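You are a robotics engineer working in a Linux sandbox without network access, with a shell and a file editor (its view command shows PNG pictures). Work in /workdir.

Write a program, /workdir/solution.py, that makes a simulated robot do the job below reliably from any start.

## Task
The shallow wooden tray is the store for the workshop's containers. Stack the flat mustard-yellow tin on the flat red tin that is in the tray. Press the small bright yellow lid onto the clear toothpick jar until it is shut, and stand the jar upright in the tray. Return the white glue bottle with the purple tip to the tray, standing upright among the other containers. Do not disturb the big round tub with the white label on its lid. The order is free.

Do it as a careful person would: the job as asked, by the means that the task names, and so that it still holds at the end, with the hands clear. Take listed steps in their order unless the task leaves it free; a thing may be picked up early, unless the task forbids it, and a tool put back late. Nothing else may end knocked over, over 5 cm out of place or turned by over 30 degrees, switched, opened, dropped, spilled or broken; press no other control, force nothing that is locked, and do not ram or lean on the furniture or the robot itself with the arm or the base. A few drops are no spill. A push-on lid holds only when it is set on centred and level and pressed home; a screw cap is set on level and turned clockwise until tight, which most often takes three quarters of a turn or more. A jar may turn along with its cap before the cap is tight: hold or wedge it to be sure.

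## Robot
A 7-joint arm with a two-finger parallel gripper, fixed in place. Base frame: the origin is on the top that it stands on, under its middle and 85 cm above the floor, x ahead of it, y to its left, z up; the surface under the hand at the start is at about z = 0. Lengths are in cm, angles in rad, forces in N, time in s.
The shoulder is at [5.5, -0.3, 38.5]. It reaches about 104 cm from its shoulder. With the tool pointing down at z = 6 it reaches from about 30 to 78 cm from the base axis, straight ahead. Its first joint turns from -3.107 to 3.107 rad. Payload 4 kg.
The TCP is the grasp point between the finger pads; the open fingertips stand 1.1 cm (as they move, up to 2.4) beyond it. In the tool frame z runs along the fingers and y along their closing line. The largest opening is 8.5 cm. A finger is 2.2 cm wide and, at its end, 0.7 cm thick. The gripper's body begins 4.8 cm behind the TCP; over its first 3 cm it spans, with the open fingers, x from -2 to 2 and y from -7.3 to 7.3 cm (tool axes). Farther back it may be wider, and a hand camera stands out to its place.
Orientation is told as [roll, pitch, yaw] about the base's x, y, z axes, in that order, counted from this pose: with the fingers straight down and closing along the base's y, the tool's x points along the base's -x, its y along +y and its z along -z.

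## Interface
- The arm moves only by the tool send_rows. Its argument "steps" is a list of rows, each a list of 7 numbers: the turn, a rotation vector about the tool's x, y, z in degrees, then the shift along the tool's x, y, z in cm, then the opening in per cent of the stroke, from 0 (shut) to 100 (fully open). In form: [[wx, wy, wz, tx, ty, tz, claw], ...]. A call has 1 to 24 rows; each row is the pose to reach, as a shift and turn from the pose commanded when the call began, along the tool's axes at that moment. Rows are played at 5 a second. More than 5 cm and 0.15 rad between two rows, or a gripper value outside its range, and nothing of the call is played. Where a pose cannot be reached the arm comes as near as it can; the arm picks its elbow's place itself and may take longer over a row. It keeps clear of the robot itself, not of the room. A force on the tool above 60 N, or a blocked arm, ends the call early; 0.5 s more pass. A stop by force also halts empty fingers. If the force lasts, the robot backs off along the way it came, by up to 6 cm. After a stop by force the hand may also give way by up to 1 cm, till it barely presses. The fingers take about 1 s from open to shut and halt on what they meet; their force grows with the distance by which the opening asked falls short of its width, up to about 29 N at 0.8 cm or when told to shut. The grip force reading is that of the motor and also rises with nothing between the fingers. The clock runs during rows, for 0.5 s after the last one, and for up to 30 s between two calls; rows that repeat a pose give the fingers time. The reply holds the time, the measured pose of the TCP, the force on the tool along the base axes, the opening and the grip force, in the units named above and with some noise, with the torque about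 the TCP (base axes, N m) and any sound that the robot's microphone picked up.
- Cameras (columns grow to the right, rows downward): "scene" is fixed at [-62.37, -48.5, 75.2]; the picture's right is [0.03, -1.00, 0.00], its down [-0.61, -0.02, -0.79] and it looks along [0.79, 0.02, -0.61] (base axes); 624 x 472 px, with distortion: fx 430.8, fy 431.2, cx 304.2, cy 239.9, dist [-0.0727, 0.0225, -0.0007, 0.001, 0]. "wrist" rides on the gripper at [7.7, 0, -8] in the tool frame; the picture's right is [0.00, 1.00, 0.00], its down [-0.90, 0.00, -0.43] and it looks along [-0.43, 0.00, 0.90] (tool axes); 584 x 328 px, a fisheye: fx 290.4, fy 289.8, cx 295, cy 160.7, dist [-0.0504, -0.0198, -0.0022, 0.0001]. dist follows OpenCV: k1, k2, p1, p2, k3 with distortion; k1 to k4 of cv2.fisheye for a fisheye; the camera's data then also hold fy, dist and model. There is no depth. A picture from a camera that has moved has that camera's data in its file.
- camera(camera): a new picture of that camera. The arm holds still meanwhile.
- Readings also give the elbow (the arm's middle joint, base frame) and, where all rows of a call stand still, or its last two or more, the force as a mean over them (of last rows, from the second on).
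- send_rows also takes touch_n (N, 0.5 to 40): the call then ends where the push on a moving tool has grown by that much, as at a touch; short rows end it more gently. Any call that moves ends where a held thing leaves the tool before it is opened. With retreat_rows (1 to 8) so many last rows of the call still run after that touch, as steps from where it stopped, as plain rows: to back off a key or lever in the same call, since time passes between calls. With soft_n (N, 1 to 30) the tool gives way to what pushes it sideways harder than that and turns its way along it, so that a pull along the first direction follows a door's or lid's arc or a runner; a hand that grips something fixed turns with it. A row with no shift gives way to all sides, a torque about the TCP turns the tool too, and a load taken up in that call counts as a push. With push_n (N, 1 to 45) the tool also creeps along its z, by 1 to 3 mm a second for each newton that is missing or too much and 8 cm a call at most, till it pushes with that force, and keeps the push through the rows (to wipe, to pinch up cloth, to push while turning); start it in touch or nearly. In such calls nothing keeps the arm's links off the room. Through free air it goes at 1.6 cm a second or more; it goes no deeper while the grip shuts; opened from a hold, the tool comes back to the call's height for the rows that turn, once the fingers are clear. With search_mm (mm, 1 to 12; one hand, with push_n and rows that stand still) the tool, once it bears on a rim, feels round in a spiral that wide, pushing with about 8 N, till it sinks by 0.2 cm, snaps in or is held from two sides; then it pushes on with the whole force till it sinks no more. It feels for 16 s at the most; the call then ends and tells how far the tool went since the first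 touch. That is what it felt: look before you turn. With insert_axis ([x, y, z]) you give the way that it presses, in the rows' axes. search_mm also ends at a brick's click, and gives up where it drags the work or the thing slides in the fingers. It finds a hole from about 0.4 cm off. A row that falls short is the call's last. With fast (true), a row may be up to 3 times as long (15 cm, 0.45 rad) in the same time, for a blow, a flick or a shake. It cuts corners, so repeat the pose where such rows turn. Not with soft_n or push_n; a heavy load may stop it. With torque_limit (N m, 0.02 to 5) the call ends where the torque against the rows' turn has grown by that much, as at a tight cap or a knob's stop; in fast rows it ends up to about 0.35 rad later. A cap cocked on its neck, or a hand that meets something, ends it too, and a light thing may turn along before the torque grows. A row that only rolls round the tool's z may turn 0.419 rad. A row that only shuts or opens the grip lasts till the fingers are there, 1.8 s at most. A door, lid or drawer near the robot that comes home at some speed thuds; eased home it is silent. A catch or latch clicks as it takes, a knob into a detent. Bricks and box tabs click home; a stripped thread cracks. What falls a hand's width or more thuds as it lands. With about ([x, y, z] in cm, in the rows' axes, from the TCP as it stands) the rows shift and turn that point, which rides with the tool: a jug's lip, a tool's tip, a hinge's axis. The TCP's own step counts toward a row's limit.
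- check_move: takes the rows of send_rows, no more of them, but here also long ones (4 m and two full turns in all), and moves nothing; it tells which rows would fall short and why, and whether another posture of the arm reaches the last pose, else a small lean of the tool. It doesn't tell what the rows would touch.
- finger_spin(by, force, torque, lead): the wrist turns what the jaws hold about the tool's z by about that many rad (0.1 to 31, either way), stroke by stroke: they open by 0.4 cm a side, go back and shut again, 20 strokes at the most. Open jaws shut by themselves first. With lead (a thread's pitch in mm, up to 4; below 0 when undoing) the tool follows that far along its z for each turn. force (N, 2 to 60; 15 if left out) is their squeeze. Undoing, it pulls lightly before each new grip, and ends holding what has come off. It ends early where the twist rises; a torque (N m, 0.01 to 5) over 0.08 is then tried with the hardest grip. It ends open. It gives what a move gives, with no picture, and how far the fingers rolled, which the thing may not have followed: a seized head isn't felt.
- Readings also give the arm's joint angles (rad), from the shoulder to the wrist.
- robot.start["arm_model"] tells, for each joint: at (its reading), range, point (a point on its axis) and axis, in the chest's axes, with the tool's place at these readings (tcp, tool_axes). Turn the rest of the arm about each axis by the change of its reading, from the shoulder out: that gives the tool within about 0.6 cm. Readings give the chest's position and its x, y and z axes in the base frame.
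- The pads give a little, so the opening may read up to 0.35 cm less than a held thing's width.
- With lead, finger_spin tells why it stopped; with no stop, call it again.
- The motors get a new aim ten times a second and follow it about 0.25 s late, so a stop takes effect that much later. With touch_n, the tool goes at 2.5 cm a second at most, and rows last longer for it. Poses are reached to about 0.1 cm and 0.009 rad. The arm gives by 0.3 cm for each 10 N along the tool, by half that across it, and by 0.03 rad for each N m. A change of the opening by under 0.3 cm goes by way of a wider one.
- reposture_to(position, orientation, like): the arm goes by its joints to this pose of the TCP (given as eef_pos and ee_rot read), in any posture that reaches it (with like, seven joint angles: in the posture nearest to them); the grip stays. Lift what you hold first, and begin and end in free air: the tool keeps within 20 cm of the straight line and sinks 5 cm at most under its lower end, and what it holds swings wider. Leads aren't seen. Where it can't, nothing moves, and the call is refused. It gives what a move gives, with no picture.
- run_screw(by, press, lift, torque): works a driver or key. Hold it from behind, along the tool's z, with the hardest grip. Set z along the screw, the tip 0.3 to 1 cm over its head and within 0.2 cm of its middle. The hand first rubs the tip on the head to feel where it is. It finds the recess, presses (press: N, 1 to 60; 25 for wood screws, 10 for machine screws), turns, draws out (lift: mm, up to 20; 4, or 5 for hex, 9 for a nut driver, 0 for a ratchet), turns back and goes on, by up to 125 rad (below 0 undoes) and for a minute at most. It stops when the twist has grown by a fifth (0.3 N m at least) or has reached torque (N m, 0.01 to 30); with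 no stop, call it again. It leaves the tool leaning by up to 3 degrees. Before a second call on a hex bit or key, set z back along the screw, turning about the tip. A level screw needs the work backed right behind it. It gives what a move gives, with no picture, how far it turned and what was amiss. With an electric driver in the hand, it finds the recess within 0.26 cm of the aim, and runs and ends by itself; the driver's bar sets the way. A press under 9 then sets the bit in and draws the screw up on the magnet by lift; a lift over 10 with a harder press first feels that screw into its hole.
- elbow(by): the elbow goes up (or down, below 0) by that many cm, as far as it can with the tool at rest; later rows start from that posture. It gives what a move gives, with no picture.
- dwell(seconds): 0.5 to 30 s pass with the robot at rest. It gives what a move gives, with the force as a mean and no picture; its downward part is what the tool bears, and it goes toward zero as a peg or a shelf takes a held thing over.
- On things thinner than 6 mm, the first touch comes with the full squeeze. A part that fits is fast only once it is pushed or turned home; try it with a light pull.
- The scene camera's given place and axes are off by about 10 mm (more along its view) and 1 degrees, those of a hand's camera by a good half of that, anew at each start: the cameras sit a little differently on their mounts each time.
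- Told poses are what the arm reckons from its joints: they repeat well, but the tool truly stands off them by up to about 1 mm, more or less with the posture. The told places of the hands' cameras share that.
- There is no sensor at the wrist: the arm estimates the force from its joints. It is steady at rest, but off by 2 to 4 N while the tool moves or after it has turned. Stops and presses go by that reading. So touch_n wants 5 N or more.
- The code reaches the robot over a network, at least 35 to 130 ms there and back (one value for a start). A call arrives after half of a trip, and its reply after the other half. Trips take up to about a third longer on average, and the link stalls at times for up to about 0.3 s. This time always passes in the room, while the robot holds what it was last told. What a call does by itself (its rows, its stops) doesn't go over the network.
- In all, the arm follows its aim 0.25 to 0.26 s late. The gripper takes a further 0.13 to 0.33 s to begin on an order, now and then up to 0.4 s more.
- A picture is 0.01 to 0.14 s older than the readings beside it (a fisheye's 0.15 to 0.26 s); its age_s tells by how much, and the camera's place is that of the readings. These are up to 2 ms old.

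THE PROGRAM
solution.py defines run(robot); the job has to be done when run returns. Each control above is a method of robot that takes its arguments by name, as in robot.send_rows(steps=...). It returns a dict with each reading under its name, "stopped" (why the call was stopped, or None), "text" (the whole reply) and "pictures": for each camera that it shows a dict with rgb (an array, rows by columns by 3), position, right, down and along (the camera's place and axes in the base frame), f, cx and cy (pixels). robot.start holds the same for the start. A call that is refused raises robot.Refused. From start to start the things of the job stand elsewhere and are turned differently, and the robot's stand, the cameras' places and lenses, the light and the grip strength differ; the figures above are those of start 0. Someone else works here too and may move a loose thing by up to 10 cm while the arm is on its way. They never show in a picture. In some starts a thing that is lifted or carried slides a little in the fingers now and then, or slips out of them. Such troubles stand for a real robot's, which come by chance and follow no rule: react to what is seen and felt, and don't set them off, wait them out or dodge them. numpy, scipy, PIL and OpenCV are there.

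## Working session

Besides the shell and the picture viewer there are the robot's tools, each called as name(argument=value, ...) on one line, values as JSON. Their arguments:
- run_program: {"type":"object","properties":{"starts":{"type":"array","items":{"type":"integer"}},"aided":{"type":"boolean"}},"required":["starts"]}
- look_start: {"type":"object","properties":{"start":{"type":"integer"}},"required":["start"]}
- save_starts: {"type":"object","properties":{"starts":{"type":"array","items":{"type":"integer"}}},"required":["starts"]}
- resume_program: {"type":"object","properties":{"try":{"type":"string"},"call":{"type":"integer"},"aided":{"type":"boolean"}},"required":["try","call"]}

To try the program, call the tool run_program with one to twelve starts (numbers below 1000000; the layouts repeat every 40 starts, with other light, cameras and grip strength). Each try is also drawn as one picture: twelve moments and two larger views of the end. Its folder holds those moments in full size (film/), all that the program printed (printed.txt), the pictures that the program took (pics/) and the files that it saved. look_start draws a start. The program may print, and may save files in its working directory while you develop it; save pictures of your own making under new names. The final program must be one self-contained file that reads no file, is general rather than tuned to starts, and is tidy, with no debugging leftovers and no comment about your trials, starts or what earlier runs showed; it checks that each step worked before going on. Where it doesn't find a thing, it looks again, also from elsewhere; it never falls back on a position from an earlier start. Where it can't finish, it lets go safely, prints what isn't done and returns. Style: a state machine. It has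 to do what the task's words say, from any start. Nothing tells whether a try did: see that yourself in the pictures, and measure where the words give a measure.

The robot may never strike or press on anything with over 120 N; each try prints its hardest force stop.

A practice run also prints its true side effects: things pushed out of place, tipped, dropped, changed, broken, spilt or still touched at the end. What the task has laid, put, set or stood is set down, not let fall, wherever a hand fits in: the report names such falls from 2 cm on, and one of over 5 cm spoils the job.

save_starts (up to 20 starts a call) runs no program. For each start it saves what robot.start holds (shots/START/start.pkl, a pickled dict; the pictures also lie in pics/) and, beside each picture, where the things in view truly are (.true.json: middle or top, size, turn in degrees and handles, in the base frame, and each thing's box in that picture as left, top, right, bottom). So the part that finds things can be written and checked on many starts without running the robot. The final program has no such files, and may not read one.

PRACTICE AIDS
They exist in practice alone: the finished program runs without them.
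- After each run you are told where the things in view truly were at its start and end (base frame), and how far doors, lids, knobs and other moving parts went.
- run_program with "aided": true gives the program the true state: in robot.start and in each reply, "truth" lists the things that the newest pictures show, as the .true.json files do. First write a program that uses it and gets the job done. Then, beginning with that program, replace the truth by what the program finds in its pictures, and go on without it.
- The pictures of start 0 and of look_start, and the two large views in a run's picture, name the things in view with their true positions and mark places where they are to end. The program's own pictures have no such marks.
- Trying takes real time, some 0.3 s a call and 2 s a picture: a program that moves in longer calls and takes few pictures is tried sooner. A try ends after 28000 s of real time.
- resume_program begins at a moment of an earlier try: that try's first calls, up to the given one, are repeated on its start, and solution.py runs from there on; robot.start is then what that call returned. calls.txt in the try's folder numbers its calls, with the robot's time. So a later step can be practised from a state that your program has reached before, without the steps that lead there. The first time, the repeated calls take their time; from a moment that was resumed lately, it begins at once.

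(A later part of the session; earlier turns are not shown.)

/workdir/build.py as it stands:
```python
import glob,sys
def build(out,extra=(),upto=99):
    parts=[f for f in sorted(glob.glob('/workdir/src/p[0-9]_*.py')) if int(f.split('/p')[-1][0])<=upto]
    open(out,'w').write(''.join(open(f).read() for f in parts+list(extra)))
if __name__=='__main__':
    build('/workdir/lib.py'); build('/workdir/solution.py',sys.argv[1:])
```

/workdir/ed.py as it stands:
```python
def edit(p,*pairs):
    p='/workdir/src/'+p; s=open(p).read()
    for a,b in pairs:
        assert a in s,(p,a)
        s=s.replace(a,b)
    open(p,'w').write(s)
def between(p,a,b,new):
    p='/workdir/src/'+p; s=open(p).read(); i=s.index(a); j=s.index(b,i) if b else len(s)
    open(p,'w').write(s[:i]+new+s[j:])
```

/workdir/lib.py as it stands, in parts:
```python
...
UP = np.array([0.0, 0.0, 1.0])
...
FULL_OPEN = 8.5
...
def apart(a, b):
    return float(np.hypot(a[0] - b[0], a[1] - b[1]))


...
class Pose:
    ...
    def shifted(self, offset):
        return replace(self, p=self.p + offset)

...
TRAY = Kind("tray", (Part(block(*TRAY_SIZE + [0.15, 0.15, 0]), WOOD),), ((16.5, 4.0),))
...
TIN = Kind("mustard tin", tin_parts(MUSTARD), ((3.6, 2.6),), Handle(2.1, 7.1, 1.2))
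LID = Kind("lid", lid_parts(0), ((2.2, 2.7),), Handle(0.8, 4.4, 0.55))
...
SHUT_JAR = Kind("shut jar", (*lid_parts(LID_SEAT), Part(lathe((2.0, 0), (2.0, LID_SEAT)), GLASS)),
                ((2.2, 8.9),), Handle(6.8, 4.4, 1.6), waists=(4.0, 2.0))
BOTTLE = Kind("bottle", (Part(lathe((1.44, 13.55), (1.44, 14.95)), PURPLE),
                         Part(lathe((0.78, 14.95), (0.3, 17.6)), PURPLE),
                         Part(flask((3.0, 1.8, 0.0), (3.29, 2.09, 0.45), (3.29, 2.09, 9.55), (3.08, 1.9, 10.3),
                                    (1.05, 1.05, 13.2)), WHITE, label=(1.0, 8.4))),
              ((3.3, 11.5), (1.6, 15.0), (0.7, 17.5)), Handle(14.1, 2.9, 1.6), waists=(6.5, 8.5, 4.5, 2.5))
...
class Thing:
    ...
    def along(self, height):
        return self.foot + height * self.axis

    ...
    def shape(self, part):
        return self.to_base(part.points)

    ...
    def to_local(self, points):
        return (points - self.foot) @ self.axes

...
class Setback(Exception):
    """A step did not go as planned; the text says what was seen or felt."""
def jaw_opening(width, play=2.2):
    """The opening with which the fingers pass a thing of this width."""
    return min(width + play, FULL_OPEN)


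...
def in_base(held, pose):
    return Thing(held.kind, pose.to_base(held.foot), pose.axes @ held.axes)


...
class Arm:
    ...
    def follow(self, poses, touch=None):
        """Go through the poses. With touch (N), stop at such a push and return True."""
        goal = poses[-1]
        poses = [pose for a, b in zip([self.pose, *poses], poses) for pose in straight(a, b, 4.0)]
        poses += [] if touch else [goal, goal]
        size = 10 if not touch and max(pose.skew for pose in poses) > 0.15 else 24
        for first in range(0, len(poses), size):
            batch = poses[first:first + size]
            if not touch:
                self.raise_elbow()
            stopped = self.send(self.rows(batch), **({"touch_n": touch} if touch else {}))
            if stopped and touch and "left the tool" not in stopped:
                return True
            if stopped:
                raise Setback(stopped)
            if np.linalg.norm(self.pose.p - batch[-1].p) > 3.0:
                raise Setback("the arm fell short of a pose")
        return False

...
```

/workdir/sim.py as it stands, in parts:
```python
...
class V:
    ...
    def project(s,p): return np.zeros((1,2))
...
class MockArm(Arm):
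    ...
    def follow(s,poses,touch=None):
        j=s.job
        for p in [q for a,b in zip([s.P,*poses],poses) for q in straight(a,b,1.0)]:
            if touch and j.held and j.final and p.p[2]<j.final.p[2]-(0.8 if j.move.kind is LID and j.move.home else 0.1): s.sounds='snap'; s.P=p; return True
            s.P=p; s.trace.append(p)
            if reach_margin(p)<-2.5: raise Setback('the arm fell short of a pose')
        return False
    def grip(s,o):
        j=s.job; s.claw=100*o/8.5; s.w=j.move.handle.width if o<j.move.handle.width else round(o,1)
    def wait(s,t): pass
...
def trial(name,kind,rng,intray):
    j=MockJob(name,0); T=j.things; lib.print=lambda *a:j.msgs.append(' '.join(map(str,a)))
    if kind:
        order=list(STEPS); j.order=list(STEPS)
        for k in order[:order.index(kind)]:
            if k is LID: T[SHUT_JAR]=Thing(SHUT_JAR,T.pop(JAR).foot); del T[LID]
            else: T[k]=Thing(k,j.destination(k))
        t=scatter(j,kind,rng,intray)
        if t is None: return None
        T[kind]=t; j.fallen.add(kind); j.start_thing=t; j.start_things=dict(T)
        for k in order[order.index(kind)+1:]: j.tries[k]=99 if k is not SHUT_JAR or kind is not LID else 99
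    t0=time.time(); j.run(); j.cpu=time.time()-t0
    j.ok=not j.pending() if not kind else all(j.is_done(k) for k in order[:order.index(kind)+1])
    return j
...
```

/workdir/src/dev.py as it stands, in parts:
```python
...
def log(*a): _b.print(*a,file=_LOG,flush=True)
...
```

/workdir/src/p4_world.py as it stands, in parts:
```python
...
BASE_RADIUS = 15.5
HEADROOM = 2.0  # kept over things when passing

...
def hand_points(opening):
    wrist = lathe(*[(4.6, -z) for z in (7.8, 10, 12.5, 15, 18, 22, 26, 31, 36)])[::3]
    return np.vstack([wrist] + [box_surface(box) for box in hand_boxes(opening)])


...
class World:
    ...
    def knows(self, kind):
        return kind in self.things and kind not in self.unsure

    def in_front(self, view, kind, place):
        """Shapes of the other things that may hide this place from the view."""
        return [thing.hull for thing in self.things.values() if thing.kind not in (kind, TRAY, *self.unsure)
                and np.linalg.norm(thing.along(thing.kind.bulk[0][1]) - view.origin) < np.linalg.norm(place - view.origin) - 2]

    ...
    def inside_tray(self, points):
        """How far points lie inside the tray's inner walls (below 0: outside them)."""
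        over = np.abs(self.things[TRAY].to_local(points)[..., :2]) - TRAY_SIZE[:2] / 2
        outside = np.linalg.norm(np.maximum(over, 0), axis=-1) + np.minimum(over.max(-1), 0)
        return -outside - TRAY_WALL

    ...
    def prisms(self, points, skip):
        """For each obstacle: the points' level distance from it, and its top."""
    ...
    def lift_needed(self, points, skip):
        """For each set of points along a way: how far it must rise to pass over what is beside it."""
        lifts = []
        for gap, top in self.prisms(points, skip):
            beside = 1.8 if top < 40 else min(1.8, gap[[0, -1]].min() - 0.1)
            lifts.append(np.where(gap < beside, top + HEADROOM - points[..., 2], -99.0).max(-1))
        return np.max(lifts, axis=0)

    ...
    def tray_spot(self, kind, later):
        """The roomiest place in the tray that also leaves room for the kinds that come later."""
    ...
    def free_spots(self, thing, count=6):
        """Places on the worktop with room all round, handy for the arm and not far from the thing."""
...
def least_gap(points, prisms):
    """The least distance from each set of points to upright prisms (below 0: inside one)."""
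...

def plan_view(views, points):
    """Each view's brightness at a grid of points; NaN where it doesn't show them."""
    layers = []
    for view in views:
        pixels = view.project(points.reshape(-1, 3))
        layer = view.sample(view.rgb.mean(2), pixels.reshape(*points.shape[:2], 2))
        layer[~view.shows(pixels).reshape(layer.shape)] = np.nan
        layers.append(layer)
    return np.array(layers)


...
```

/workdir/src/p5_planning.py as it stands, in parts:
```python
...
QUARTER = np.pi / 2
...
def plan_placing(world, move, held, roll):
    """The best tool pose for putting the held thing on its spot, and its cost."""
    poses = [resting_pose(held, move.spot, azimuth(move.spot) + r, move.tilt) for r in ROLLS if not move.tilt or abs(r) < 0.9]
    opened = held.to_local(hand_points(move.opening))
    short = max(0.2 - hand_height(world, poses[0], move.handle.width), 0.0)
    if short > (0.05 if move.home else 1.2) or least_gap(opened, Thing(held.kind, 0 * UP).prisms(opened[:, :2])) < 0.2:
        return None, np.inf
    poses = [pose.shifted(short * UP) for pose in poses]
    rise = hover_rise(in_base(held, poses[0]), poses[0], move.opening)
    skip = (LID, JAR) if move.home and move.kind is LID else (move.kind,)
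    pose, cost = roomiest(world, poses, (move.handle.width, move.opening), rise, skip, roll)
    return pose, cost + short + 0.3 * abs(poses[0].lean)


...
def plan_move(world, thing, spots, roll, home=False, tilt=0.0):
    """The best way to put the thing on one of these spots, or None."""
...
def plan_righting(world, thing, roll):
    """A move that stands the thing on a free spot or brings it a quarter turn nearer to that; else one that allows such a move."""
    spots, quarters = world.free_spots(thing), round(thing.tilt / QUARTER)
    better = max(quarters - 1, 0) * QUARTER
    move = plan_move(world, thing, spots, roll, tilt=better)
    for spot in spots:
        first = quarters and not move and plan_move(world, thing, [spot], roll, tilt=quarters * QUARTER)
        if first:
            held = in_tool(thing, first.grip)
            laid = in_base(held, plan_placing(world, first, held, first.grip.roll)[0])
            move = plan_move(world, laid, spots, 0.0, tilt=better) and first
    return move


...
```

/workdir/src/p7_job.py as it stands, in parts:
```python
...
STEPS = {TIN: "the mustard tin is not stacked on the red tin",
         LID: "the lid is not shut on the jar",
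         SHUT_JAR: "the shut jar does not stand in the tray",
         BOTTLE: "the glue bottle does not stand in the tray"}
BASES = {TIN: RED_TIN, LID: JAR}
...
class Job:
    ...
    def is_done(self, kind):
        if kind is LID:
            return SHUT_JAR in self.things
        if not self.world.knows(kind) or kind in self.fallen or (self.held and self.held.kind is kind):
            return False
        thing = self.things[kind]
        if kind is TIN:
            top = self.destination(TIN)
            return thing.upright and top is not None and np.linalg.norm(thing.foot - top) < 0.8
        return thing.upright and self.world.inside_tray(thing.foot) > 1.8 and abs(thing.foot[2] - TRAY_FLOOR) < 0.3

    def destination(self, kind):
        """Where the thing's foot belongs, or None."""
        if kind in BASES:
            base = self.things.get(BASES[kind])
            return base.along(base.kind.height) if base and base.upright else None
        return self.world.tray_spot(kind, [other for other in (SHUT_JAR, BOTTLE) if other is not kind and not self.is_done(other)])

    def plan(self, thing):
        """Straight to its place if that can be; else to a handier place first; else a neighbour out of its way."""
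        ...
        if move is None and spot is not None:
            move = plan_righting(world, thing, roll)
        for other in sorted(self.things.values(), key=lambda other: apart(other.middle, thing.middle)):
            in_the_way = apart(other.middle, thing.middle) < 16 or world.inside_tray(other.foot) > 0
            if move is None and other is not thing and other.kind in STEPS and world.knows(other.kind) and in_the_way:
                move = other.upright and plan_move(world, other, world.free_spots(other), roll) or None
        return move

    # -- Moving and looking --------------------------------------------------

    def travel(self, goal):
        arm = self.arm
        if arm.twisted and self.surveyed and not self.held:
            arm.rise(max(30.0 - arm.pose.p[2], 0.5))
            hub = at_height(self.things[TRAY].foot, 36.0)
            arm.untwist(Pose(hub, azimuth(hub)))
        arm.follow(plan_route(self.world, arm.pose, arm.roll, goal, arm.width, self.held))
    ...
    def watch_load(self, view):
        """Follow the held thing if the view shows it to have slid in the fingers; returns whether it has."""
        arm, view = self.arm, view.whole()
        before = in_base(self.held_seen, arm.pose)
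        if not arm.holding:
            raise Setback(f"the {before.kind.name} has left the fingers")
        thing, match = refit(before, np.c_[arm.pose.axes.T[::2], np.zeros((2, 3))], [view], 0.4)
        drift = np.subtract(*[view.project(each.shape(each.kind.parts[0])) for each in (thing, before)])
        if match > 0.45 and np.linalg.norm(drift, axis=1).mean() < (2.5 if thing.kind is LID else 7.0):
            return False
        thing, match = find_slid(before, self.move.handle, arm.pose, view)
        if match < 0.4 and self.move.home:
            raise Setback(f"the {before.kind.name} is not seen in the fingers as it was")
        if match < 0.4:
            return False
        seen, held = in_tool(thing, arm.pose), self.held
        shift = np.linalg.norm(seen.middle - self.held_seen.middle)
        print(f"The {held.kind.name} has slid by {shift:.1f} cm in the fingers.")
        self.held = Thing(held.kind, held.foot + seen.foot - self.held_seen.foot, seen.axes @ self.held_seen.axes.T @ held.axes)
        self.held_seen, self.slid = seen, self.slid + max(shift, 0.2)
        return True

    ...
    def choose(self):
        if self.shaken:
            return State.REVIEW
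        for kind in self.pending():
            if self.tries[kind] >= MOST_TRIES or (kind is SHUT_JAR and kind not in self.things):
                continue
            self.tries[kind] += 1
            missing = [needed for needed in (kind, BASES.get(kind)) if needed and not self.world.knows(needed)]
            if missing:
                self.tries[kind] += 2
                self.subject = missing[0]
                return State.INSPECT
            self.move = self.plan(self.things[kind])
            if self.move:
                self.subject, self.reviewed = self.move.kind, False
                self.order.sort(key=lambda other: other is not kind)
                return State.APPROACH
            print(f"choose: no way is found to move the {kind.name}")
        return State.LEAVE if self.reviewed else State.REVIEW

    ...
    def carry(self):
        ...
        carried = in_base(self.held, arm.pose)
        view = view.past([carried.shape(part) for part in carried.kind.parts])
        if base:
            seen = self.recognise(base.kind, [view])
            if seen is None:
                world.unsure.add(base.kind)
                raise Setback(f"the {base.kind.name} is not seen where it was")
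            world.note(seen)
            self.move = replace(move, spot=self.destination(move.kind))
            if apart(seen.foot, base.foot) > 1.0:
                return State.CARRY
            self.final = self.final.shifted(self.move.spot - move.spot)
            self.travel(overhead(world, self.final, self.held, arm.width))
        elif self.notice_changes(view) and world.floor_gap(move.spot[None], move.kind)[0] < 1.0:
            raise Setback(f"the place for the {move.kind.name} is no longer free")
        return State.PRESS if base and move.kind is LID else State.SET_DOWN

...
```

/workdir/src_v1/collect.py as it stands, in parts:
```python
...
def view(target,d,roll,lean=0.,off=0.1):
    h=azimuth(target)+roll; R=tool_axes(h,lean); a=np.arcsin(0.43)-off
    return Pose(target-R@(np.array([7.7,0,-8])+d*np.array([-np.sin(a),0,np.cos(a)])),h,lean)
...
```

```bash
cd /workdir && pkill -f sim.py; sleep 0.5; pkill -f sim.py; sleep 0.5; pkill -f sim.py; python - <<'E'
from ed import *
edit('p5_planning.py',("""    opened = held.to_local(hand_points(move.opening))
""",""),
("least_gap(opened, Thing(held.kind, 0 * UP).prisms(opened[:, :2])) < 0.2","gap_to(held, hand_points(move.opening)) < 0.2"))
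edit('p4_world.py',("""def plan_view(views""","""def gap_to(thing, points):
    \"\"\"The least distance from the points to a thing in any attitude.\"\"\"
    local = thing.to_local(points)
    local[:, 2] = np.maximum(local[:, 2], thing.kind.bulk[0][1] - local[:, 2])
    return least_gap(local, Thing(thing.kind, 0 * UP).prisms(local[:, :2]))


def plan_view(views"""),
("HEADROOM = 2.0  # kept over things when passing","HEADROOM = 2.0   # kept over the ground\nOVERPASS = 2.7   # kept over things: more than a load can sink in the fingers and still be held"),
("top + HEADROOM - points","top + OVERPASS - points"),
("""    def in_front(self""","""    def without(self, kinds):
        return replace(self, things={kind: thing for kind, thing in self.things.items() if kind not in kinds})

    def in_front(self"""))
between('p7_job.py',"    def destination(self","    # -- Moving and looking","""    def destination(self, kind, world):
        \"\"\"Where the thing's foot belongs, or None.\"\"\"
        if kind in BASES:
            base = world.things.get(BASES[kind])
            return base.along(base.kind.height) if base and base.upright else None
        return world.tray_spot(kind, [other for other in (SHUT_JAR, BOTTLE) if other is not kind and not self.is_done(other)])

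    def plan_for(self, thing, world):
        \"\"\"A move straight to the thing's place if that can be, else one that makes it handier; or None.\"\"\"
        spot = self.destination(thing.kind, world)
        if spot is None:
            return None
        handy = thing.upright and not (thing.kind is LID and thing.foot[2] > 0.2)
        move = handy and plan_move(world, thing, [spot], self.arm.roll, home=True)
        return move or plan_righting(world, thing, self.arm.roll)

    def plan_clearing(self, thing):
        \"\"\"A move that takes a neighbour out of the thing's way, if that would help; or None.\"\"\"
        world = self.world
        others = [other for other in sorted(self.things.values(), key=lambda other: apart(other.middle, thing.middle))
                  if other is not thing and other.kind in STEPS and world.knows(other.kind) and other.upright
                  and (apart(other.middle, thing.middle) < 16 or world.inside_tray(other.foot) > 0)]
        if others and self.plan_for(thing, world.without([other.kind for other in others])):
            return next(filter(None, (plan_righting(world, other, self.arm.roll) for other in others)), None)
        return None

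""")
edit('p7_job.py',("self.destination(TIN)","self.destination(TIN, self.world)"),("self.destination(move.kind))","self.destination(move.kind, world))"),
("self.move = self.plan(self.things[kind])","self.move = self.plan_for(self.things[kind], self.world) or self.plan_clearing(self.things[kind])"),
("""        drift = np.subtract(*[view.project(each.shape(each.kind.parts[0])) for each in (thing, before)])
        if match > 0.45 and np.linalg.norm(drift, axis=1).mean() < (2.5 if thing.kind is LID else 7.0):""","""        if match > 0.42 and np.linalg.norm(thing.foot - before.foot) < 0.3:"""))
edit('p5_planning.py',("""    spots, quarters = world.free_spots(thing), round(thing.tilt / QUARTER)
""","""    spots = [spot for spot in world.free_spots(thing) if not thing.upright or apart(spot, thing.foot) > 4]
    quarters = round(thing.tilt / QUARTER)
"""))
E
sed -i 's/j.destination(k)/j.destination(k,j.world)/' sim.py; python build.py src/dev.py; (for a in "lid in" "tin in"; do timeout 1500 python -u sim.py $a 14; done > /tmp/a.txt 2>&1 &);  (for a in "jar in" "bottle in"; do timeout 1500 python -u sim.py $a 14; done > /tmp/b.txt 2>&1 &) ; sleep 420; cat /tmp/a.txt /tmp/b.txt | cut -c1-250
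```

```text
2 5 FAIL [ 5. -3.] tilt3.1 az24 lid:h1,l-0.7,r-0.2>2(l0.9,r0.0) {'choose: no way is found to move the lid': 2}
8 48 FAIL [10. -2.] tilt1.6 az117 {'choose: no way is found to move the lid': 2}
['lid', 'in'] 12 / 14 cpu [2.3 6. ] moves 2.2
1 2 FAIL [ 6. -5.] tilt0.5 az39 {'choose: no way is found to move the mustard t': 2}
3 40 FAIL [ 6. -3.] tilt0.5 az93 {'choose: no way is found to move the mustard t': 2}
4 41 FAIL [ 3. -2.] tilt0.5 az58 {'choose: no way is found to move the mustard t': 2}
['tin', 'in'] 11 / 14 cpu [1.  1.4] moves 1.1
7 47 FAIL [-1. -4.] tilt1.5 az113 {'choose: no way is found to move the shut jar': 2}
10 50 FAIL [ 9. -3.] tilt1.6 az174 {'choose: no way is found to move the shut jar': 2}
12 52 FAIL [ 2. -3.] tilt1.6 az-36 {'choose: no way is found to move the shut jar': 2}
['jar', 'in'] 11 / 14 cpu [4.9 9.2] moves 2.5
['bottle', 'in'] 5 / 5 cpu [1.3 1.5] moves 2.0
```

```bash
cd /workdir && cat src/exp3.py; head -c 600 runs/019_start100/calls.txt
```

```text
# ---- collect pictures of fallen things
def run(robot):
    j=_CUR['job']=Job(_Robot(robot)); arm=j.arm; W=j.world
    rng=np.random.default_rng(int(abs(robot.start['eef_pos'][0]*1000+robot.start['pictures']['wrist']['f']*977)))
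    def until(state,stop):
        while state not in stop: state=getattr(j,state.name.lower())()
        return state
    def take(kind):
        j.subject=kind; j.move=j.plan(j.things[kind]); until(State.APPROACH,[State.CARRY])
    def drop(kind):
        take(kind); tray=j.things[TRAY]
        intray=rng.random()<0.55
        place=tray.to_base([rng.uniform(-13,13),rng.uniform(-9,9),0]) if intray else W.free_spots(in_base(j.held,arm.pose))[rng.integers(6)]
        for _ in range(40):
            lean=rng.uniform(0.25,0.7)*rng.choice([-1,1]) if kind in (BOTTLE,SHUT_JAR) else rng.uniform(-0.9,1.3)
            p=Pose(at_height(place,1.0),azimuth(place)+rng.uniform(-2,2),arm.pose.lean+lean)
            p=overhead(W,p,j.held,arm.width); pts=p.to_base(np.vstack([hand_points(8.5),j.held.points]))
            p=p.shifted((max(2.5-pts[:,2].min(),0)+rng.uniform(0,3 if kind is not LID else 6))*UP)
            if reach_margin(p)>1 and W.room(p.to_base(hand_points(8.5)),(kind,))>1: break
        j.travel(p); j.held=None; arm.grip(jaw_opening(arm.width)); arm.wait(3.0); del j.things[kind]; arm.rise(6)
        _CUR['state']='find'; j.look_at(place,40,azimuth(place))
        T=_TRUTH[JAR if kind is SHUT_JAR else kind]; c=np.array(T['centre']); log('DROP',kind.name,intray,round(lean,2),T)
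        W.note(Thing(kind,at_height(c,max(T['foot_top_z'][1]-kind.height,0) if kind is not BOTTLE else -6))); _CUR['state']='fallen'
        c=c+np.append(rng.normal(0,1.5,2),0)
        for r,d in ((0.2,26),(-1.2,22),(1.5,22)): j.look_at(c,d,azimuth(c)+r)
    try:
        until(State.SURVEY,[State.CHOOSE])
        if rng.random()<0.5:
            drop(LID)
        else:
            j.subject=LID; j.move=j.plan(j.things[LID]); until(State.APPROACH,[State.CHOOSE]); drop(SHUT_JAR)
        drop(TIN); drop(BOTTLE)
    except Exception as e: log('ABORT',repr(e))
    finally: _pk.dump(_SHOTS,open('shots.pkl','wb')); log('END')
1 0.0 s camera
2 0.1 s camera
3 2.5 s send_rows
4 6.0 s send_rows
5 6.1 s camera
6 11.1 s send_rows
7 11.1 s camera
8 16.1 s send_rows
9 16.1 s camera
10 20.1 s send_rows
11 20.1 s camera
12 21.9 s elbow
13 26.9 s send_rows
14 26.9 s camera
15 31.9 s send_rows
16 32.0 s camera
17 34.7 s send_rows
18 38.9 s send_rows
19 38.9 s camera
20 41.0 s send_rows
21 41.0 s camera
22 42.3 s send_rows
23 44.0 s send_rows
24 44.1 s camera
25 45.9 s send_rows
26 46.9 s dwell
27 47.0 s camera
28 49.0 s send_rows
29 51.9 s send_rows
30 52.0 s camera
31 54.6 s send_rows
32 54.6 s camera
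33 56.9 s send_rows
34 6
```

```bash
cd /workdir && cat > src/exp4.py <<'E'

# ---- practice: let go of the load somewhere on the way
def _setup(j,robot):
    rng=np.random.default_rng(int(abs(robot.start['eef_pos'][0]*1000+robot.start['pictures']['wrist']['f']*977)))
    plan={k:rng.uniform(2,26 if k is BOTTLE else 15) for k in STEPS if rng.random()<(0.85 if k is BOTTLE else 0.5)}
    arm=j.arm; follow=arm.follow
    def f(poses,touch=None):
        k=j.held and j.held.kind
        if _CUR['state']=='carry' and k in plan and j.move.home and not touch:
            near=[i for i,p in enumerate(poses) if apart(p.p,j.final.p)<plan[k]]
            if near:
                del plan[k]; i=near[0]; follow(poses[:i+1]); claw=arm.claw; p=arm.pose; q=p
                if k is BOTTLE and j.world.inside_tray(p.p)<-9 or k is SHUT_JAR and rng.random()<.3:
                    q=replace(p.shifted(1.0*UP),lean=p.lean+rng.choice([-.45,.45])); follow([q])
                log('** DROP',k.name,j.things[TRAY].to_local(in_base(j.held,arm.pose).foot),round(q.lean-p.lean,2))
                arm.grip(jaw_opening(arm.width,1.4)); arm.wait(1.0); arm.grip(claw*FULL_OPEN/100)
                raise Setback('left the tool')
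        return follow(poses,touch)
    arm.follow=f
E
python build.py src/dev.py src/exp4.py
```

```text
(no output)
```

run_program(starts=[112,113,114,115,116,117,118,119], aided=true)

```text
start 112: the program ran to its end; ended at 533 s after 333 calls; force stops 0; side effects: pressed on wally+ with the arm or base; picture: runs/020_start112/film.png
truly, at the start (base frame, cm): wax tin middle [19.8, -19.8, 1.2], turned -45.0 degrees; stain tin middle [42.1, -22.3, 1.6], turned -45.0 degrees; toothpick jar middle [31.1, -8.5, 3.5], turned -45.0 degrees; parts tray top [40.3, -30.4, 0.4], turned -45.0 degrees; glue bottle middle [56.0, -62.6, 8.8], turned -56.0 degrees; wood filler tub middle [34.0, -33.2, 4.8], turned -45.0 degrees; lid middle [34.0, -33.2, 9.2], turned -45.0 degrees; wax tin lid middle [19.8, -19.8, 2.2], turned -45.0 degrees; parts tray middle [40.3, -30.4, 2.0], turned -45.0 degrees
truly, at the end (base frame, cm): wax tin middle [41.5, -20.3, 4.7], turned -37.0 degrees; stain tin middle [42.1, -22.3, 1.6], turned -45.0 degrees; toothpick jar middle [43.5, -34.3, 3.9], turned 22.0 degrees; parts tray top [40.3, -30.4, 0.4], turned -45.0 degrees; glue bottle middle [47.6, -28.5, 9.1], turned -43.0 degrees; wood filler tub middle [34.0, -33.2, 4.8], turned -45.0 degrees; toothpick jar lid middle [43.5, -34.3, 7.9], turned 38.0 degrees; lid middle [34.0, -33.2, 9.2], turned -45.0 degrees; wax tin lid middle [41.6, -20.4, 5.7], turned -37.0 degrees; toothpick middle [43.4, -34.8, 3.8], turned 117.0 degrees; stain tin lid middle [42.1, -22.3, 2.5], turned -45.0 degrees; parts tray middle [40.3, -30.4, 2.0], turned -45.0 degrees
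truly, parts that move: left low cupboard door turns from 0 (shut) to 108 (open) degrees: 0 at the start, 0 to 0 on the way, 0 at the end
carry: left the tool
inspect: the red tin is not found
inspect: the red tin is not found
inspect: the red tin is not found
inspect: the red tin is not found
inspect: the red tin is not found
carry: left the tool
The bottle has slid by 0.2 cm in the fingers.
carry: stopped in row 4: the arm was blocked (forearm on something outside); the commanded pose is now the measured one
carry: stopped in row 1: the arm was blocked (forearm on something outside); the commanded pose is now the measured one
carry: stopped in row 1: the arm was blocked (forearm on something outside); the commanded pose is now the measured one
carry: stopped in row 1: the arm was blocked (forearm on something outside); the commanded pose is now the measured one
carry: stopped in row 2: the arm was blocked (forearm on something outside); the commanded pose is now the measured one
carry: stopped in row 1: the arm was blocked (forearm on something outside); the commanded pose is now the measured one
carry: stopped in row 1: the arm was blocked (forearm on something outside); the commanded pose is now the measured one
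carry: stopped in row 1: the arm was blocked (forearm on something outside); the commanded pose is now the measured one
carry: stopped in row 1: the arm was blocked (forearm on something outside); the commanded pose is now the measured one
carry: stopped in row 2: the arm was blocked (forearm on something outside); the commanded pose is now the measured one
carry: stopped in row 2: the arm was blocked (forearm on something outside); the commanded pose is now the measured one
carry: stopped in row 2: the arm was blocked (forearm on something outside); the commanded pose is now the measured one
carry: stopped in row 1: the arm was blocked (forearm on something outside); the commanded pose is now the measured one
carry: stopped in row 2: the arm was blocked (forearm on something outside); the commanded pose is now the measured one
carry: stopped in row 2: the arm was blocked (forearm on something outside); the commanded pose is now the measured one
carry: stopped in row 2: the arm was blocked (forearm on something outside); the commanded pose is now the measured one
The bottle has slid by 0.1 cm in the fingers.
The bottle has slid by 0.1 cm in the fingers.
Not done: the mustard tin is not stacked on the red tin.

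start 113: the program ran to its end; ended at 978 s after 554 calls; force stops 0; side effects: pick jar tipped; picture: runs/020_start113/film.png
truly, at the start (base frame, cm): wax tin middle [19.8, -19.8, 1.2], turned -45.0 degrees; stain tin middle [42.1, -22.3, 1.6], turned -45.0 degrees; toothpick jar middle [31.1, -8.5, 3.5], turned -45.0 degrees; glue bottle middle [48.2, -66.5, 8.8], turned 130.0 degrees; wood filler tub middle [34.0, -33.2, 4.8], turned -45.0 degrees; lid middle [34.0, -33.2, 9.2], turned -45.0 degrees; parts tray middle [40.3, -30.4, 2.0], turned -45.0 degrees; stain tin lid middle [42.1, -22.3, 2.5], turned -45.0 degrees; wax tin lid middle [19.8, -19.8, 2.2], turned -45.0 degrees; toothpick middle [31.1, -9.7, 3.5], turned -45.0 degrees; toothpick middle [31.9, -9.7, 3.5], turned 97.0 degrees; toothpick middle [31.3, -9.6, 3.6], turned 81.0 degrees; toothpick middle [30.4, -9.6, 3.5], turned -168.0 degrees; toothpick jar lid middle [63.7, -39.6, 1.4], turned -45.0 degrees; toothpick middle [30.2, -8.2, 3.6], turned 159.0 degrees; toothpick middle [29.9, -7.9, 3.6], turned 50.0 degrees
truly, at the end (base frame, cm): wax tin middle [42.1, -22.2, 4.2], turned 165.0 degrees; stain tin middle [42.1, -22.3, 1.6], turned -45.0 degrees; toothpick jar middle [50.0, -46.2, 2.0], turned -164.0 degrees; parts tray top [40.3, -30.4, 0.4], turned -45.0 degrees; glue bottle middle [47.4, -29.0, 9.1], turned 154.0 degrees; wood filler tub middle [33.6, -33.4, 4.8], turned -46.0 degrees; lid middle [33.6, -33.4, 9.2], turned -46.0 degrees; wax tin lid middle [42.1, -22.2, 5.1], turned 165.0 degrees; stain tin lid middle [42.1, -22.3, 2.5], turned -45.0 degrees; parts tray middle [40.3, -30.4, 2.0], turned -45.0 degrees; toothpick middle [49.9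, -46.4, 1.0], turned -164.0 degrees; toothpick middle [51.4, -45.9, 1.3], turned -164.0 degrees; toothpick middle [50.1, -46.3, 1.0], turned -164.0 degrees; toothpick middle [50.3, -46.2, 1.0], turned -164.0 degrees; toothpick middle [50.6, -46.1, 1.0], turned -164.0 degrees; toothpick middle [51.0, -46.0, 1.1], turned -164.0 degrees
truly, parts that move: left low cupboard door turns from 0 (shut) to 108 (open) degrees: 0 at the start, 0 to 0 on the way, 0 at the end; right low cupboard door turns from 0 (shut) to 108 (open) degrees: 0 at the start, 0 to 0 on the way, 0 at the end
carry: left the tool
The mustard tin has slid by 0.2 cm in the fingers.
carry: left the tool
The shut jar has slid by 0.1 cm in the fingers.
carry: stopped in row 11: the held thing left the tool; the commanded pose is now the measured one
inspect: the shut jar is not found
inspect: the shut jar is not found
inspect: the shut jar is not found
inspect: the shut jar is not found
inspect: the shut jar is not found
carry: left the tool
Not done: the shut jar does not stand in the tray.

start 114: the program ran to its end; ended at 771 s after 382 calls; force stops 0; side effects: pick jar tipped; picture: runs/020_start114/film.png
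truly, at the start (base frame, cm): wax tin middle [19.8, -19.8, 1.2], turned -45.0 degrees; stain tin middle [42.1, -22.3, 1.6], turned -45.0 degrees; toothpick jar middle [31.1, -8.5, 3.5], turned -45.0 degrees; parts tray top [40.3, -30.4, 0.4], turned -45.0 degrees; glue bottle middle [44.4, -57.8, 8.8], turned 161.0 degrees; wood filler tub middle [34.0, -33.2, 4.8], turned -45.0 degrees; stain tin lid middle [42.1, -22.3, 2.5], turned -45.0 degrees; toothpick middle [30.4, -7.6, 3.6], turned 34.0 degrees; toothpick middle [30.3, -7.9, 3.5], turned 143.0 degrees; toothpick middle [30.2, -8.2, 3.6], turned 159.0 degrees; lid middle [34.0, -33.2, 9.2], turned -45.0 degrees; parts tray middle [40.3, -30.4, 2.0], turned -45.0 degrees
truly, at the end (base frame, cm): wax tin middle [42.1, -22.1, 4.2], turned 20.0 degrees; stain tin middle [42.1, -22.3, 1.6], turned -45.0 degrees; toothpick jar middle [56.9, -15.1, 2.0], turned 44.0 degrees; parts tray top [40.3, -30.4, 0.4], turned -45.0 degrees; glue bottle middle [47.4, -28.7, 9.1], turned -138.0 degrees; wood filler tub middle [34.0, -33.2, 4.8], turned -45.0 degrees; lid middle [34.0, -33.2, 9.2], turned -45.0 degrees; wax tin lid middle [42.1, -22.1, 5.1], turned 20.0 degrees; stain tin lid middle [42.1, -22.3, 2.5], turned -45.0 degrees; parts tray middle [40.3, -30.4, 2.0], turned -45.0 degrees; toothpick jar lid middle [53.9, -11.9, 2.2], turned 43.0 degrees; toothpick middle [57.2, -14.5, 1.1], turned 43.0 degrees; toothpick middle [57.6, -14.2, 1.0], turned -137.0 degrees
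truly, parts that move: left low cupboard door turns from 0 (shut) to 108 (open) degrees: 0 at the start, 0 to 0 on the way, 0 at the end
carry: left the tool
approach: stopped in row 10: the arm was blocked (forearm on something outside); the commanded pose is now the measured one
approach: stopped in row 10: the arm was blocked (forearm on something outside); the commanded pose is now the measured one
approach: stopped in row 10: the arm was blocked (forearm on something outside); the commanded pose is now the measured one
approach: stopped in row 10: the arm was blocked (forearm on something outside); the commanded pose is now the measured one
approach: stopped in row 10: the arm was blocked (forearm on something outside); the commanded pose is now the measured one
approach: stopped in row 10: the arm was blocked (forearm on something outside); the commanded pose is now the measured one
approach: stopped in row 10: the arm was blocked (forearm on something outside); the commanded pose is now the measured one
approach: stopped in row 10: the arm was blocked (forearm on something outside); the commanded pose is now the measured one
approach: stopped in row 10: the arm was blocked (forearm on something outside); the commanded pose is now the measured one
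approach: stopped in row 10: the arm was blocked (forearm on something outside); the commanded pose is now the measured one
approach: stopped in row 10: the arm was blocked (forearm on something outside); the commanded pose is now the measured one
approach: stopped in row 10: the arm was blocked (forearm on something outside); the commanded pose is now the measured one
carry: left the tool
Not done: the shut jar does not stand in the tray.

start 115: the program ran to its end; ended at 364 s after 218 calls; force stops 0; side effects: glue bottle was dropped, not set down; picture: runs/020_start115/film.png
truly, at the start (base frame, cm): wax tin middle [0.0, -28.0, 1.2], turned -90.0 degrees; stain tin middle [14.0, -45.5, 1.6], turned -90.0 degrees; toothpick jar middle [16.0, -28.0, 3.5], turned -90.0 degrees; parts tray top [7.0, -50.0, 0.4], turned -90.0 degrees; glue bottle middle [4.3, -72.5, 8.8], turned -166.0 degrees; wood filler tub middle [0.5, -47.5, 4.8], turned -90.0 degrees; toothpick middle [17.0, -27.7, 3.5], turned -136.0 degrees; toothpick middle [16.5, -28.4, 3.5], turned -42.0 degrees; toothpick middle [15.9, -28.7, 3.5], turned -90.0 degrees; toothpick middle [15.7, -28.0, 3.4], turned 130.0 degrees; toothpick middle [15.6, -28.8, 3.5], turned 4.0 degrees; toothpick middle [15.4, -28.6, 3.6], turned 20.0 degrees; toothpick middle [15.2, -28.4, 3.5], turned -122.0 degrees; toothpick middle [14.7, -28.3, 3.5], turned 147.0 degrees; stain tin lid middle [14.0, -45.5, 2.5], turned -90.0 degrees; wax tin lid middle [0.0, -28.0, 2.2], turned -90.0 degrees
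truly, at the end (base frame, cm): wax tin middle [14.1, -45.4, 4.2], turned -67.0 degrees; toothpick jar middle [6.4, -55.2, 3.9], turned -81.0 degrees; parts tray top [7.0, -50.0, 0.4], turned -90.0 degrees; glue bottle middle [13.5, -54.0, 9.1], turned -160.0 degrees; wood filler tub middle [0.5, -47.5, 4.8], turned -90.0 degrees; toothpick jar lid middle [6.4, -55.2, 7.9], turned -56.0 degrees; lid middle [0.5, -47.5, 9.2], turned -90.0 degrees; wax tin lid middle [14.1, -45.4, 5.1], turned -67.0 degrees; stain tin lid middle [14.0, -45.5, 2.5], turned -90.0 degrees; parts tray middle [7.0, -50.0, 2.0], turned -90.0 degrees
truly, parts that move: left low cupboard door turns from 0 (shut) to 108 (open) degrees: 0 at the start, 0 to 0 on the way, 0 at the end
carry: left the tool
The mustard tin has slid by 0.3 cm in the fingers.
carry: the lid has left the fingers
carry: left the tool

start 116: the program ran to its end; ended at 732 s after 428 calls; force stops 0; side effects: pressed on wally+ with the arm or base; picture: runs/020_start116/film.png
truly, at the start (base frame, cm): wax tin middle [0.0, -28.0, 1.2], turned -90.0 degrees; stain tin middle [14.0, -45.5, 1.6], turned -90.0 degrees; toothpick jar middle [16.0, -28.0, 3.5], turned -90.0 degrees; parts tray top [7.0, -50.0, 0.4], turned -90.0 degrees; glue bottle middle [12.3, -80.4, 8.8], turned -159.0 degrees; wood filler tub middle [0.5, -47.5, 4.8], turned -90.0 degrees; lid middle [0.5, -47.5, 9.2], turned -90.0 degrees; stain tin lid middle [14.0, -45.5, 2.5], turned -90.0 degrees; parts tray middle [7.0, -50.0, 2.0], turned -90.0 degrees; wax tin lid middle [0.0, -28.0, 2.2], turned -90.0 degrees; toothpick jar lid middle [17.0, -73.0, 1.4], turned -90.0 degrees
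truly, at the end (base frame, cm): wax tin middle [14.0, -45.4, 4.2], turned 16.0 degrees; stain tin middle [14.0, -45.5, 1.6], turned -90.0 degrees; toothpick jar middle [16.0, -28.0, 3.5], turned -90.0 degrees; parts tray top [7.0, -50.0, 0.4], turned -90.0 degrees; glue bottle middle [12.3, -80.4, 8.8], turned -159.0 degrees; wood filler tub middle [0.5, -47.5, 4.8], turned -90.0 degrees; toothpick jar lid middle [27.8, -38.3, 1.4], turned -7.0 degrees; wax tin lid middle [14.0, -45.4, 5.1], turned 16.0 degrees; stain tin lid middle [14.0, -45.5, 2.5], turned -90.0 degrees; lid middle [0.5, -47.5, 9.2], turned -90.0 degrees; parts tray middle [7.0, -50.0, 2.0], turned -90.0 degrees
truly, parts that move: left low cupboard door turns from 0 (shut) to 108 (open) degrees: 0 at the start, 0 to 0 on the way, 0 at the end
omething outside); the commanded pose is now the measured one
carry: stopped in row 9: the arm was blocked (forearm on something outside); the commanded pose is now the measured one
carry: stopped in row 1: the arm was blocked (forearm on something outside); the commanded pose is now the measured one
carry: stopped in row 3: the arm was blocked (forearm on something outside); the commanded pose is now the measured one
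The lid has slid by 0.7 cm in the fingers.
carry: no way is found to set the lid down
The lid has slid by 0.3 cm in the fingers.
carry: stopped in row 5: the arm was blocked (forearm on something outside); the commanded pose is now the measured one
carry: stopped in row 10: the arm was blocked (forearm on something outside); the commanded pose is now the measured one
carry: stopped in row 5: the arm was blocked (forearm on something outside); the commanded pose is now the measured one
carry: stopped in row 5: the arm was blocked (forearm on something outside); the commanded pose is now the measured one
carry: stopped in row 10: the arm was blocked (forearm on something outside); the commanded pose is now the measured one
carry: stopped in row 3: the arm was blocked (forearm on something outside); the commanded pose is now the measured one
carry: stopped in row 2: the arm was blocked (forearm on something outside); the commanded pose is now the measured one
carry: stopped in row 5: the arm was blocked (forearm on something outside); the commanded pose is now the measured one
carry: stopped in row 5: the arm was blocked (forearm on something outside); the commanded pose is now the measured one
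carry: stopped in row 3: the arm was blocked (forearm on something outside); the commanded pose is now the measured one
carry: stopped in row 6: the arm was blocked (forearm on something outside); the commanded pose is now the measured one
carry: stopped in row 5: the arm was blocked (forearm on something outside); the commanded pose is now the measured one
carry: stopped in row 5: the arm was blocked (forearm on something outside); the commanded pose is now the measured one
carry: stopped in row 3: the arm was blocked (forearm on something outside); the commanded pose is now the measured one
carry: stopped in row 2: the arm was blocked (forearm on something outside); the commanded pose is now the measured one
Not done: the lid is not shut on the jar.
Not done: the shut jar does not stand in the tray.
Not done: the glue bottle does not stand in the tray.

start 117: the program ran to its end; ended at 859 s after 474 calls; force stops 0; side effects: pick jar tipped; picture: runs/020_start117/film.png
truly, at the start (base frame, cm): wax tin middle [19.8, -19.8, 1.2], turned -45.0 degrees; stain tin middle [42.1, -22.3, 1.6], turned -45.0 degrees; toothpick jar middle [31.1, -8.5, 3.5], turned -45.0 degrees; parts tray top [40.3, -30.4, 0.4], turned -45.0 degrees; glue bottle middle [49.4, -66.0, 8.8], turned -50.0 degrees; wood filler tub middle [34.0, -33.2, 4.8], turned -45.0 degrees; stain tin lid middle [42.1, -22.3, 2.5], turned -45.0 degrees; toothpick middle [31.9, -9.7, 3.5], turned 97.0 degrees; toothpick middle [30.5, -9.0, 3.6], turned -60.0 degrees; toothpick middle [30.7, -7.4, 3.5], turned 18.0 degrees; toothpick middle [30.4, -7.6, 3.6], turned 34.0 degrees; toothpick middle [30.2, -8.2, 3.6], turned 159.0 degrees; toothpick middle [30.3, -7.9, 3.5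], turned 143.0 degrees; toothpick middle [29.9, -7.9, 3.6], turned 50.0 degrees; lid middle [34.0, -33.2, 9.2], turned -45.0 degrees; parts tray middle [40.3, -30.4, 2.0], turned -45.0 degrees
truly, at the end (base frame, cm): wax tin middle [42.1, -22.1, 4.2], turned 19.0 degrees; stain tin middle [42.1, -22.3, 1.6], turned -45.0 degrees; toothpick jar middle [58.4, -34.0, 1.9], turned 89.0 degrees; parts tray top [40.3, -30.4, 0.4], turned -45.0 degrees; glue bottle middle [47.0, -28.4, 9.1], turned -30.0 degrees; wood filler tub middle [34.0, -33.2, 4.8], turned -45.0 degrees; lid middle [34.0, -33.2, 9.2], turned -45.0 degrees; wax tin lid middle [42.1, -22.1, 5.1], turned 19.0 degrees; parts tray middle [40.3, -30.4, 2.0], turned -45.0 degrees; stain tin lid middle [42.1, -22.3, 2.5], turned -45.0 degrees; toothpick middle [58.5, -35.3, 1.1], turned -91.0 degrees; toothpick middle [58.5, -35.0, 1.1], turned -91.0 degrees; toothpick middle [58.5, -33.9, 1.0], turned 89.0 degrees; toothpick middle [58.5, -34.4, 0.9], turned -91.0 degrees; toothpick middle [58.5, -33.5, 0.9], turned -90.0 degrees; toothpick middle [58.5, -34.7, 0.8], turned -91.0 degrees
truly, parts that move: left low cupboard door turns from 0 (shut) to 108 (open) degrees: 0 at the start, 0 to 0 on the way, 0 at the end
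carry: left the tool
carry: left the tool
carry: stopped in row 10: the arm was blocked (forearm on something outside); the commanded pose is now the measured one
carry: stopped in row 1: the arm was blocked (forearm on something outside); the commanded pose is now the measured one
carry: stopped in row 1: the arm was blocked (forearm on something outside); the commanded pose is now the measured one
carry: stopped in row 1: the arm was blocked (forearm on something outside); the commanded pose is now the measured one
carry: stopped in row 2: the arm was blocked (forearm on something outside); the commanded pose is now the measured one
carry: stopped in row 2: the arm was blocked (forearm on something outside); the commanded pose is now the measured one
carry: the arm was blocked (forearm on something outside); the commanded pose is now the measured one
inspect: the shut jar is not found
inspect: the shut jar is not found
inspect: the shut jar is not found
inspect: the shut jar is not found
inspect: the shut jar is not found
carry: left the tool
inspect: there is no free place to look from
Not done: the shut jar does not stand in the tray.

start 118: the program ran to its end; ended at 402 s after 231 calls; force stops 0; side effects: none; picture: runs/020_start118/film.png
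truly, at the start (base frame, cm): wax tin middle [0.0, -28.0, 1.2], turned -90.0 degrees; stain tin middle [14.0, -45.5, 1.6], turned -90.0 degrees; toothpick jar middle [16.0, -28.0, 3.5], turned -90.0 degrees; glue bottle middle [9.7, -98.3, 8.8], turned -129.0 degrees; wood filler tub middle [0.5, -47.5, 4.8], turned -90.0 degrees; lid middle [0.5, -47.5, 9.2], turned -90.0 degrees; stain tin lid middle [14.0, -45.5, 2.5], turned -90.0 degrees; parts tray middle [7.0, -50.0, 2.0], turned -90.0 degrees; wax tin lid middle [0.0, -28.0, 2.2], turned -90.0 degrees; toothpick jar lid middle [17.0, -73.0, 1.4], turned -90.0 degrees
truly, at the end (base frame, cm): wax tin middle [14.0, -45.2, 4.2], turned -92.0 degrees; stain tin middle [14.0, -45.5, 1.6], turned -90.0 degrees; toothpick jar middle [6.6, -55.2, 3.9], turned -21.0 degrees; parts tray top [7.0, -50.0, 0.4], turned -90.0 degrees; glue bottle middle [13.5, -53.9, 9.1], turned -135.0 degrees; wood filler tub middle [0.5, -47.5, 4.8], turned -90.0 degrees; toothpick jar lid middle [6.6, -55.2, 7.9], turned 2.0 degrees; lid middle [0.5, -47.5, 9.2], turned -90.0 degrees; wax tin lid middle [14.0, -45.2, 5.1], turned -92.0 degrees; stain tin lid middle [14.0, -45.5, 2.5], turned -90.0 degrees; parts tray middle [7.0, -50.0, 2.0], turned -90.0 degrees
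truly, parts that move: left low cupboard door turns from 0 (shut) to 108 (open) degrees: 0 at the start, 0 to 0 on the way, 0 at the end
carry: left the tool
The mustard tin has slid by 0.5 cm in the fingers.
carry: left the tool
The bottle has slid by 0.1 cm in the fingers.
carry: left the tool

start 119: the program ran to its end; ended at 435 s after 236 calls; force stops 0; side effects: glue bottle tipped; glue bottle was dropped, not set down; picture: runs/020_start119/film.png
truly, at the start (base frame, cm): wax tin middle [5.0, -28.0, 1.2], turned -90.0 degrees; stain tin middle [19.0, -45.5, 1.6], turned -90.0 degrees; toothpick jar middle [21.0, -28.0, 3.5], turned -90.0 degrees; parts tray top [12.0, -50.0, 0.4], turned -90.0 degrees; glue bottle middle [2.7, -64.1, 8.8], turned -159.0 degrees; wood filler tub middle [5.5, -47.5, 4.8], turned -90.0 degrees; lid middle [5.5, -47.5, 9.2], turned -90.0 degrees; wax tin lid middle [5.0, -28.0, 2.2], turned -90.0 degrees; parts tray middle [12.0, -50.0, 2.0], turned -90.0 degrees; stain tin lid middle [19.0, -45.5, 2.5], turned -90.0 degrees; toothpick middle [20.7, -29.4, 3.5], turned 52.0 degrees; toothpick middle [21.2, -29.4, 3.6], turned 177.0 degrees; toothpick middle [21.6, -29.4, 3.6], turned -167.0 degrees
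truly, at the end (base frame, cm): wax tin middle [20.1, -44.2, 4.2], turned -26.0 degrees; stain tin middle [19.1, -45.2, 1.6], turned -90.0 degrees; toothpick jar middle [11.2, -54.9, 3.9], turned -12.0 degrees; glue bottle middle [14.8, -50.2, 2.9], turned -147.0 degrees; wood filler tub middle [5.4, -47.5, 4.8], turned -90.0 degrees; lid middle [5.4, -47.5, 9.2], turned -90.0 degrees; toothpick jar lid middle [11.2, -54.9, 7.9], turned -5.0 degrees; wax tin lid middle [20.1, -44.2, 5.1], turned -26.0 degrees; parts tray middle [12.0, -49.9, 2.0], turned -90.0 degrees; stain tin lid middle [19.1, -45.2, 2.5], turned -90.0 degrees
carry: left the tool
inspect: the red tin is not found
inspect: the red tin is not found
inspect: the red tin is not found
inspect: the red tin is not found
inspect: the red tin is not found
carry: left the tool
choose: no way is found to move the bottle
Not done: the glue bottle does not stand in the tray.
Not done: the mustard tin is not stacked on the red tin.
```

```bash
cd /workdir && grep -h "DROP" runs/020*/log.txt | head -0; for s in 112 113 114 115 116 117 118 119; do echo $s $(grep "DROP" runs/020_start$s/log.txt | cut -c9-); done; for s in 112 114 116 117; do echo == $s; n=$(grep -n "blocked" runs/020_start$s/log.txt | head -1 | cut -d: -f1); head -$n runs/020_start$s/log.txt | grep "move \|ELBOW\|REPOST" | tail -2 | cut -c1-170; head -$n runs/020_start$s/log.txt | grep " q\[" | tail -4 | sed 's/F\[[^]]*\]//; s/tchNone//' | cut -c1-140; done
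```

```text
112 mustard tin [7.85 6.42 6.7 ] 0.0 bottle [ 6.15 -12.49 6.67] 0.0
113 mustard tin [ 5.73 11.26 6.66] 0.0 shut jar [ 9.66 -3.71 6.74] 0.0 bottle [ 0.57 -23.8 3.19] -0.45
114 shut jar [14.63 -5.05 8.33] 0.45 bottle [ 7.81 -12.23 6.67] 0.0
115 mustard tin [ 2.91 14.06 6.72] 0.0 bottle [ 7.2 -5.51 11.55] 0.0
116 mustard tin [8.34 9.67 6.67] 0.0 lid [ 8.3 11.37 8.24] 0.0
117 lid [20.87 14.91 2.24] 0.0 shut jar [ 1.93 -4.84 6.63] 0.0 bottle [ 6.75 -10.76 6.7 ] 0.0
118 mustard tin [-0.39 16.65 4.23] 0.0 lid [18.8 16.95 5.18] 0.0 bottle [ 4.36 -19.78 4.2 ] -0.45
119 mustard tin [7.57 5.59 7.27] 0.0 bottle [ 7.16 -7.79 10.81] 0.0
== 112
  move bottle h14.1 w2.9 o5.1 l0.3 r0.00 -> [ 47.64 -28.41   0.4 ] tilt0.0 homeTrue
  move bottle h6.5 w6.6 o8.5 l0.0 r0.39 -> [ 64.28 -22.26   0.  ] tilt0.0 homeFalse
   #255 t408 n6  p[ 65.08 -35.76   4.79] l-0.00 r0.39  w6.52 f28 q[-0.6   1.32 -0.2   0.7   0.22  1.13  0.31]  
   #256 t411 n13  p[ 64.6  -30.99   8.82] l0.06 r-0.35  w6.52 f28 q[-0.5   1.13 -0.05  1.    0.08  0.96 -0.4 ]  
   #258 t415 n10  p[ 64.2  -27.11   8.29] l0.63 r-0.35  w6.52 f28 q[-0.03  1.01  0.43  1.76  0.12 -0.12 -0.75]  
   #259 t416 n4  p[ 63.8  -28.11   9.73] l0.80 r-0.38  w6.52 f29 q[ 0.12  1.09  0.6   1.88 -0.04 -0.37 -0.78]  stopped in row 4: the arm was
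== 114
  move shut jar h4.0 w4.0 o6.2 l-0.6 r2.62 -> [ 56.15 -14.4    0.  ] tilt0.0 homeFalse
   #136 t246 ELBOW 3.8 [ 25.41 -19.68  70.2 ]->[ 26.4  -11.51  73.41] p[ 51.   -11.65  22.98] q[-0.49  0.59 -0.34  1.69  0.23  0.9   2.23] 
   #135 t244 n24  p[ 51.   -11.63  22.95] l0.01 r2.43  w6.21 f0 q[-0.77  0.73 -0.83  1.68  0.6   1.01  1.91]  
   #136 t246 ELBOW 3.8 [ 25.41 -19.68  70.2 ]->[ 26.4  -11.51  73.41] p[ 51.   -11.65  22.98] q[-0.49  0.59 -0.34  1.69  0.23  0.9   2.23] 
   #137 t248 n5  p[ 53.4  -11.56  16.88] l0.00 r2.58  w6.21 f0 q[-0.46  0.74 -0.35  1.67  0.33  0.79  2.31]  
   #139 t250 n10  p[ 55.77 -13.76  12.01] l-0.54 r2.61  w6.21 f0 q[ 0.38  0.86  0.65  2.09  0.76 -0.15  1.53]  stopped in row 10: the arm wa
== 116
  move lid h0.8 w4.4 o6.6 l-0.3 r0.00 -> [ 28.96 -37.98   0.  ] tilt1.6 homeFalse
   #251 t462 ELBOW 3.3 [ -5.   -25.8   69.89]->[  2.3  -24.31  72.61] p[  9.32 -50.86  26.33] q[-1.7   0.63 -0.32  1.49  0.22  1.05  0.98] 
   #266 t483 n1  p[ 23.64 -40.76  10.26] l0.65 r-0.37  w4.4 f32 q[-0.65  0.88  0.36  2.42 -0.22 -0.64 -0.5 ]  
   #268 t487 n10  p[ 25.23 -39.22   8.93] l0.02 r-0.37  w4.4 f31 q[-1.1   0.78  0.02  1.92 -0.02  0.42 -0.36]  
   #269 t488 n1  p[ 25.23 -39.2    8.92] l0.02 r-0.37  w4.4 f32 q[-1.1   0.78  0.02  1.92 -0.02  0.42 -0.36]  
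   #271 t492 n10  p[ 25.79 -38.77   6.89] l0.62 r-0.39  w4.4 f32 q[-0.65  0.97  0.28  2.41 -0.26 -0.72 -0.5 ]  stopped in row 10: the arm wa
== 117
  move shut jar h2.0 w4.0 o6.2 l0.1 r1.85 -> [ 60.24 -40.23   0.  ] tilt1.6 homeFalse
  move shut jar h6.8 w4.4 o6.6 l0.0 r0.01 -> [ 64.24 -22.23   0.  ] tilt0.0 homeFalse
   #173 t304 n3  p[ 61.99 -41.73   2.8 ] l-0.00 r0.00  w4.36 f23 q[-0.64  1.37  0.03  0.63 -0.04  1.15  0.02]  
   #176 t307 n6  p[ 61.98 -41.74   4.81] l-0.00 r0.00  w4.36 f23 q[-0.64  1.34  0.03  0.63 -0.04  1.17  0.02]  
   #177 t310 n11  p[ 62.53 -35.34   6.87] l0.26 r-0.35  w4.36 f23 q[-0.45  1.07  0.14  1.28 -0.05  0.56 -0.37]  
   #179 t313 n10  p[ 62.95 -30.03  10.54] l0.90 r-0.37  w4.36 f23 q[ 0.11  1.11  0.58  1.92 -0.25 -0.5  -0.61]  stopped in row 10: the arm w
```

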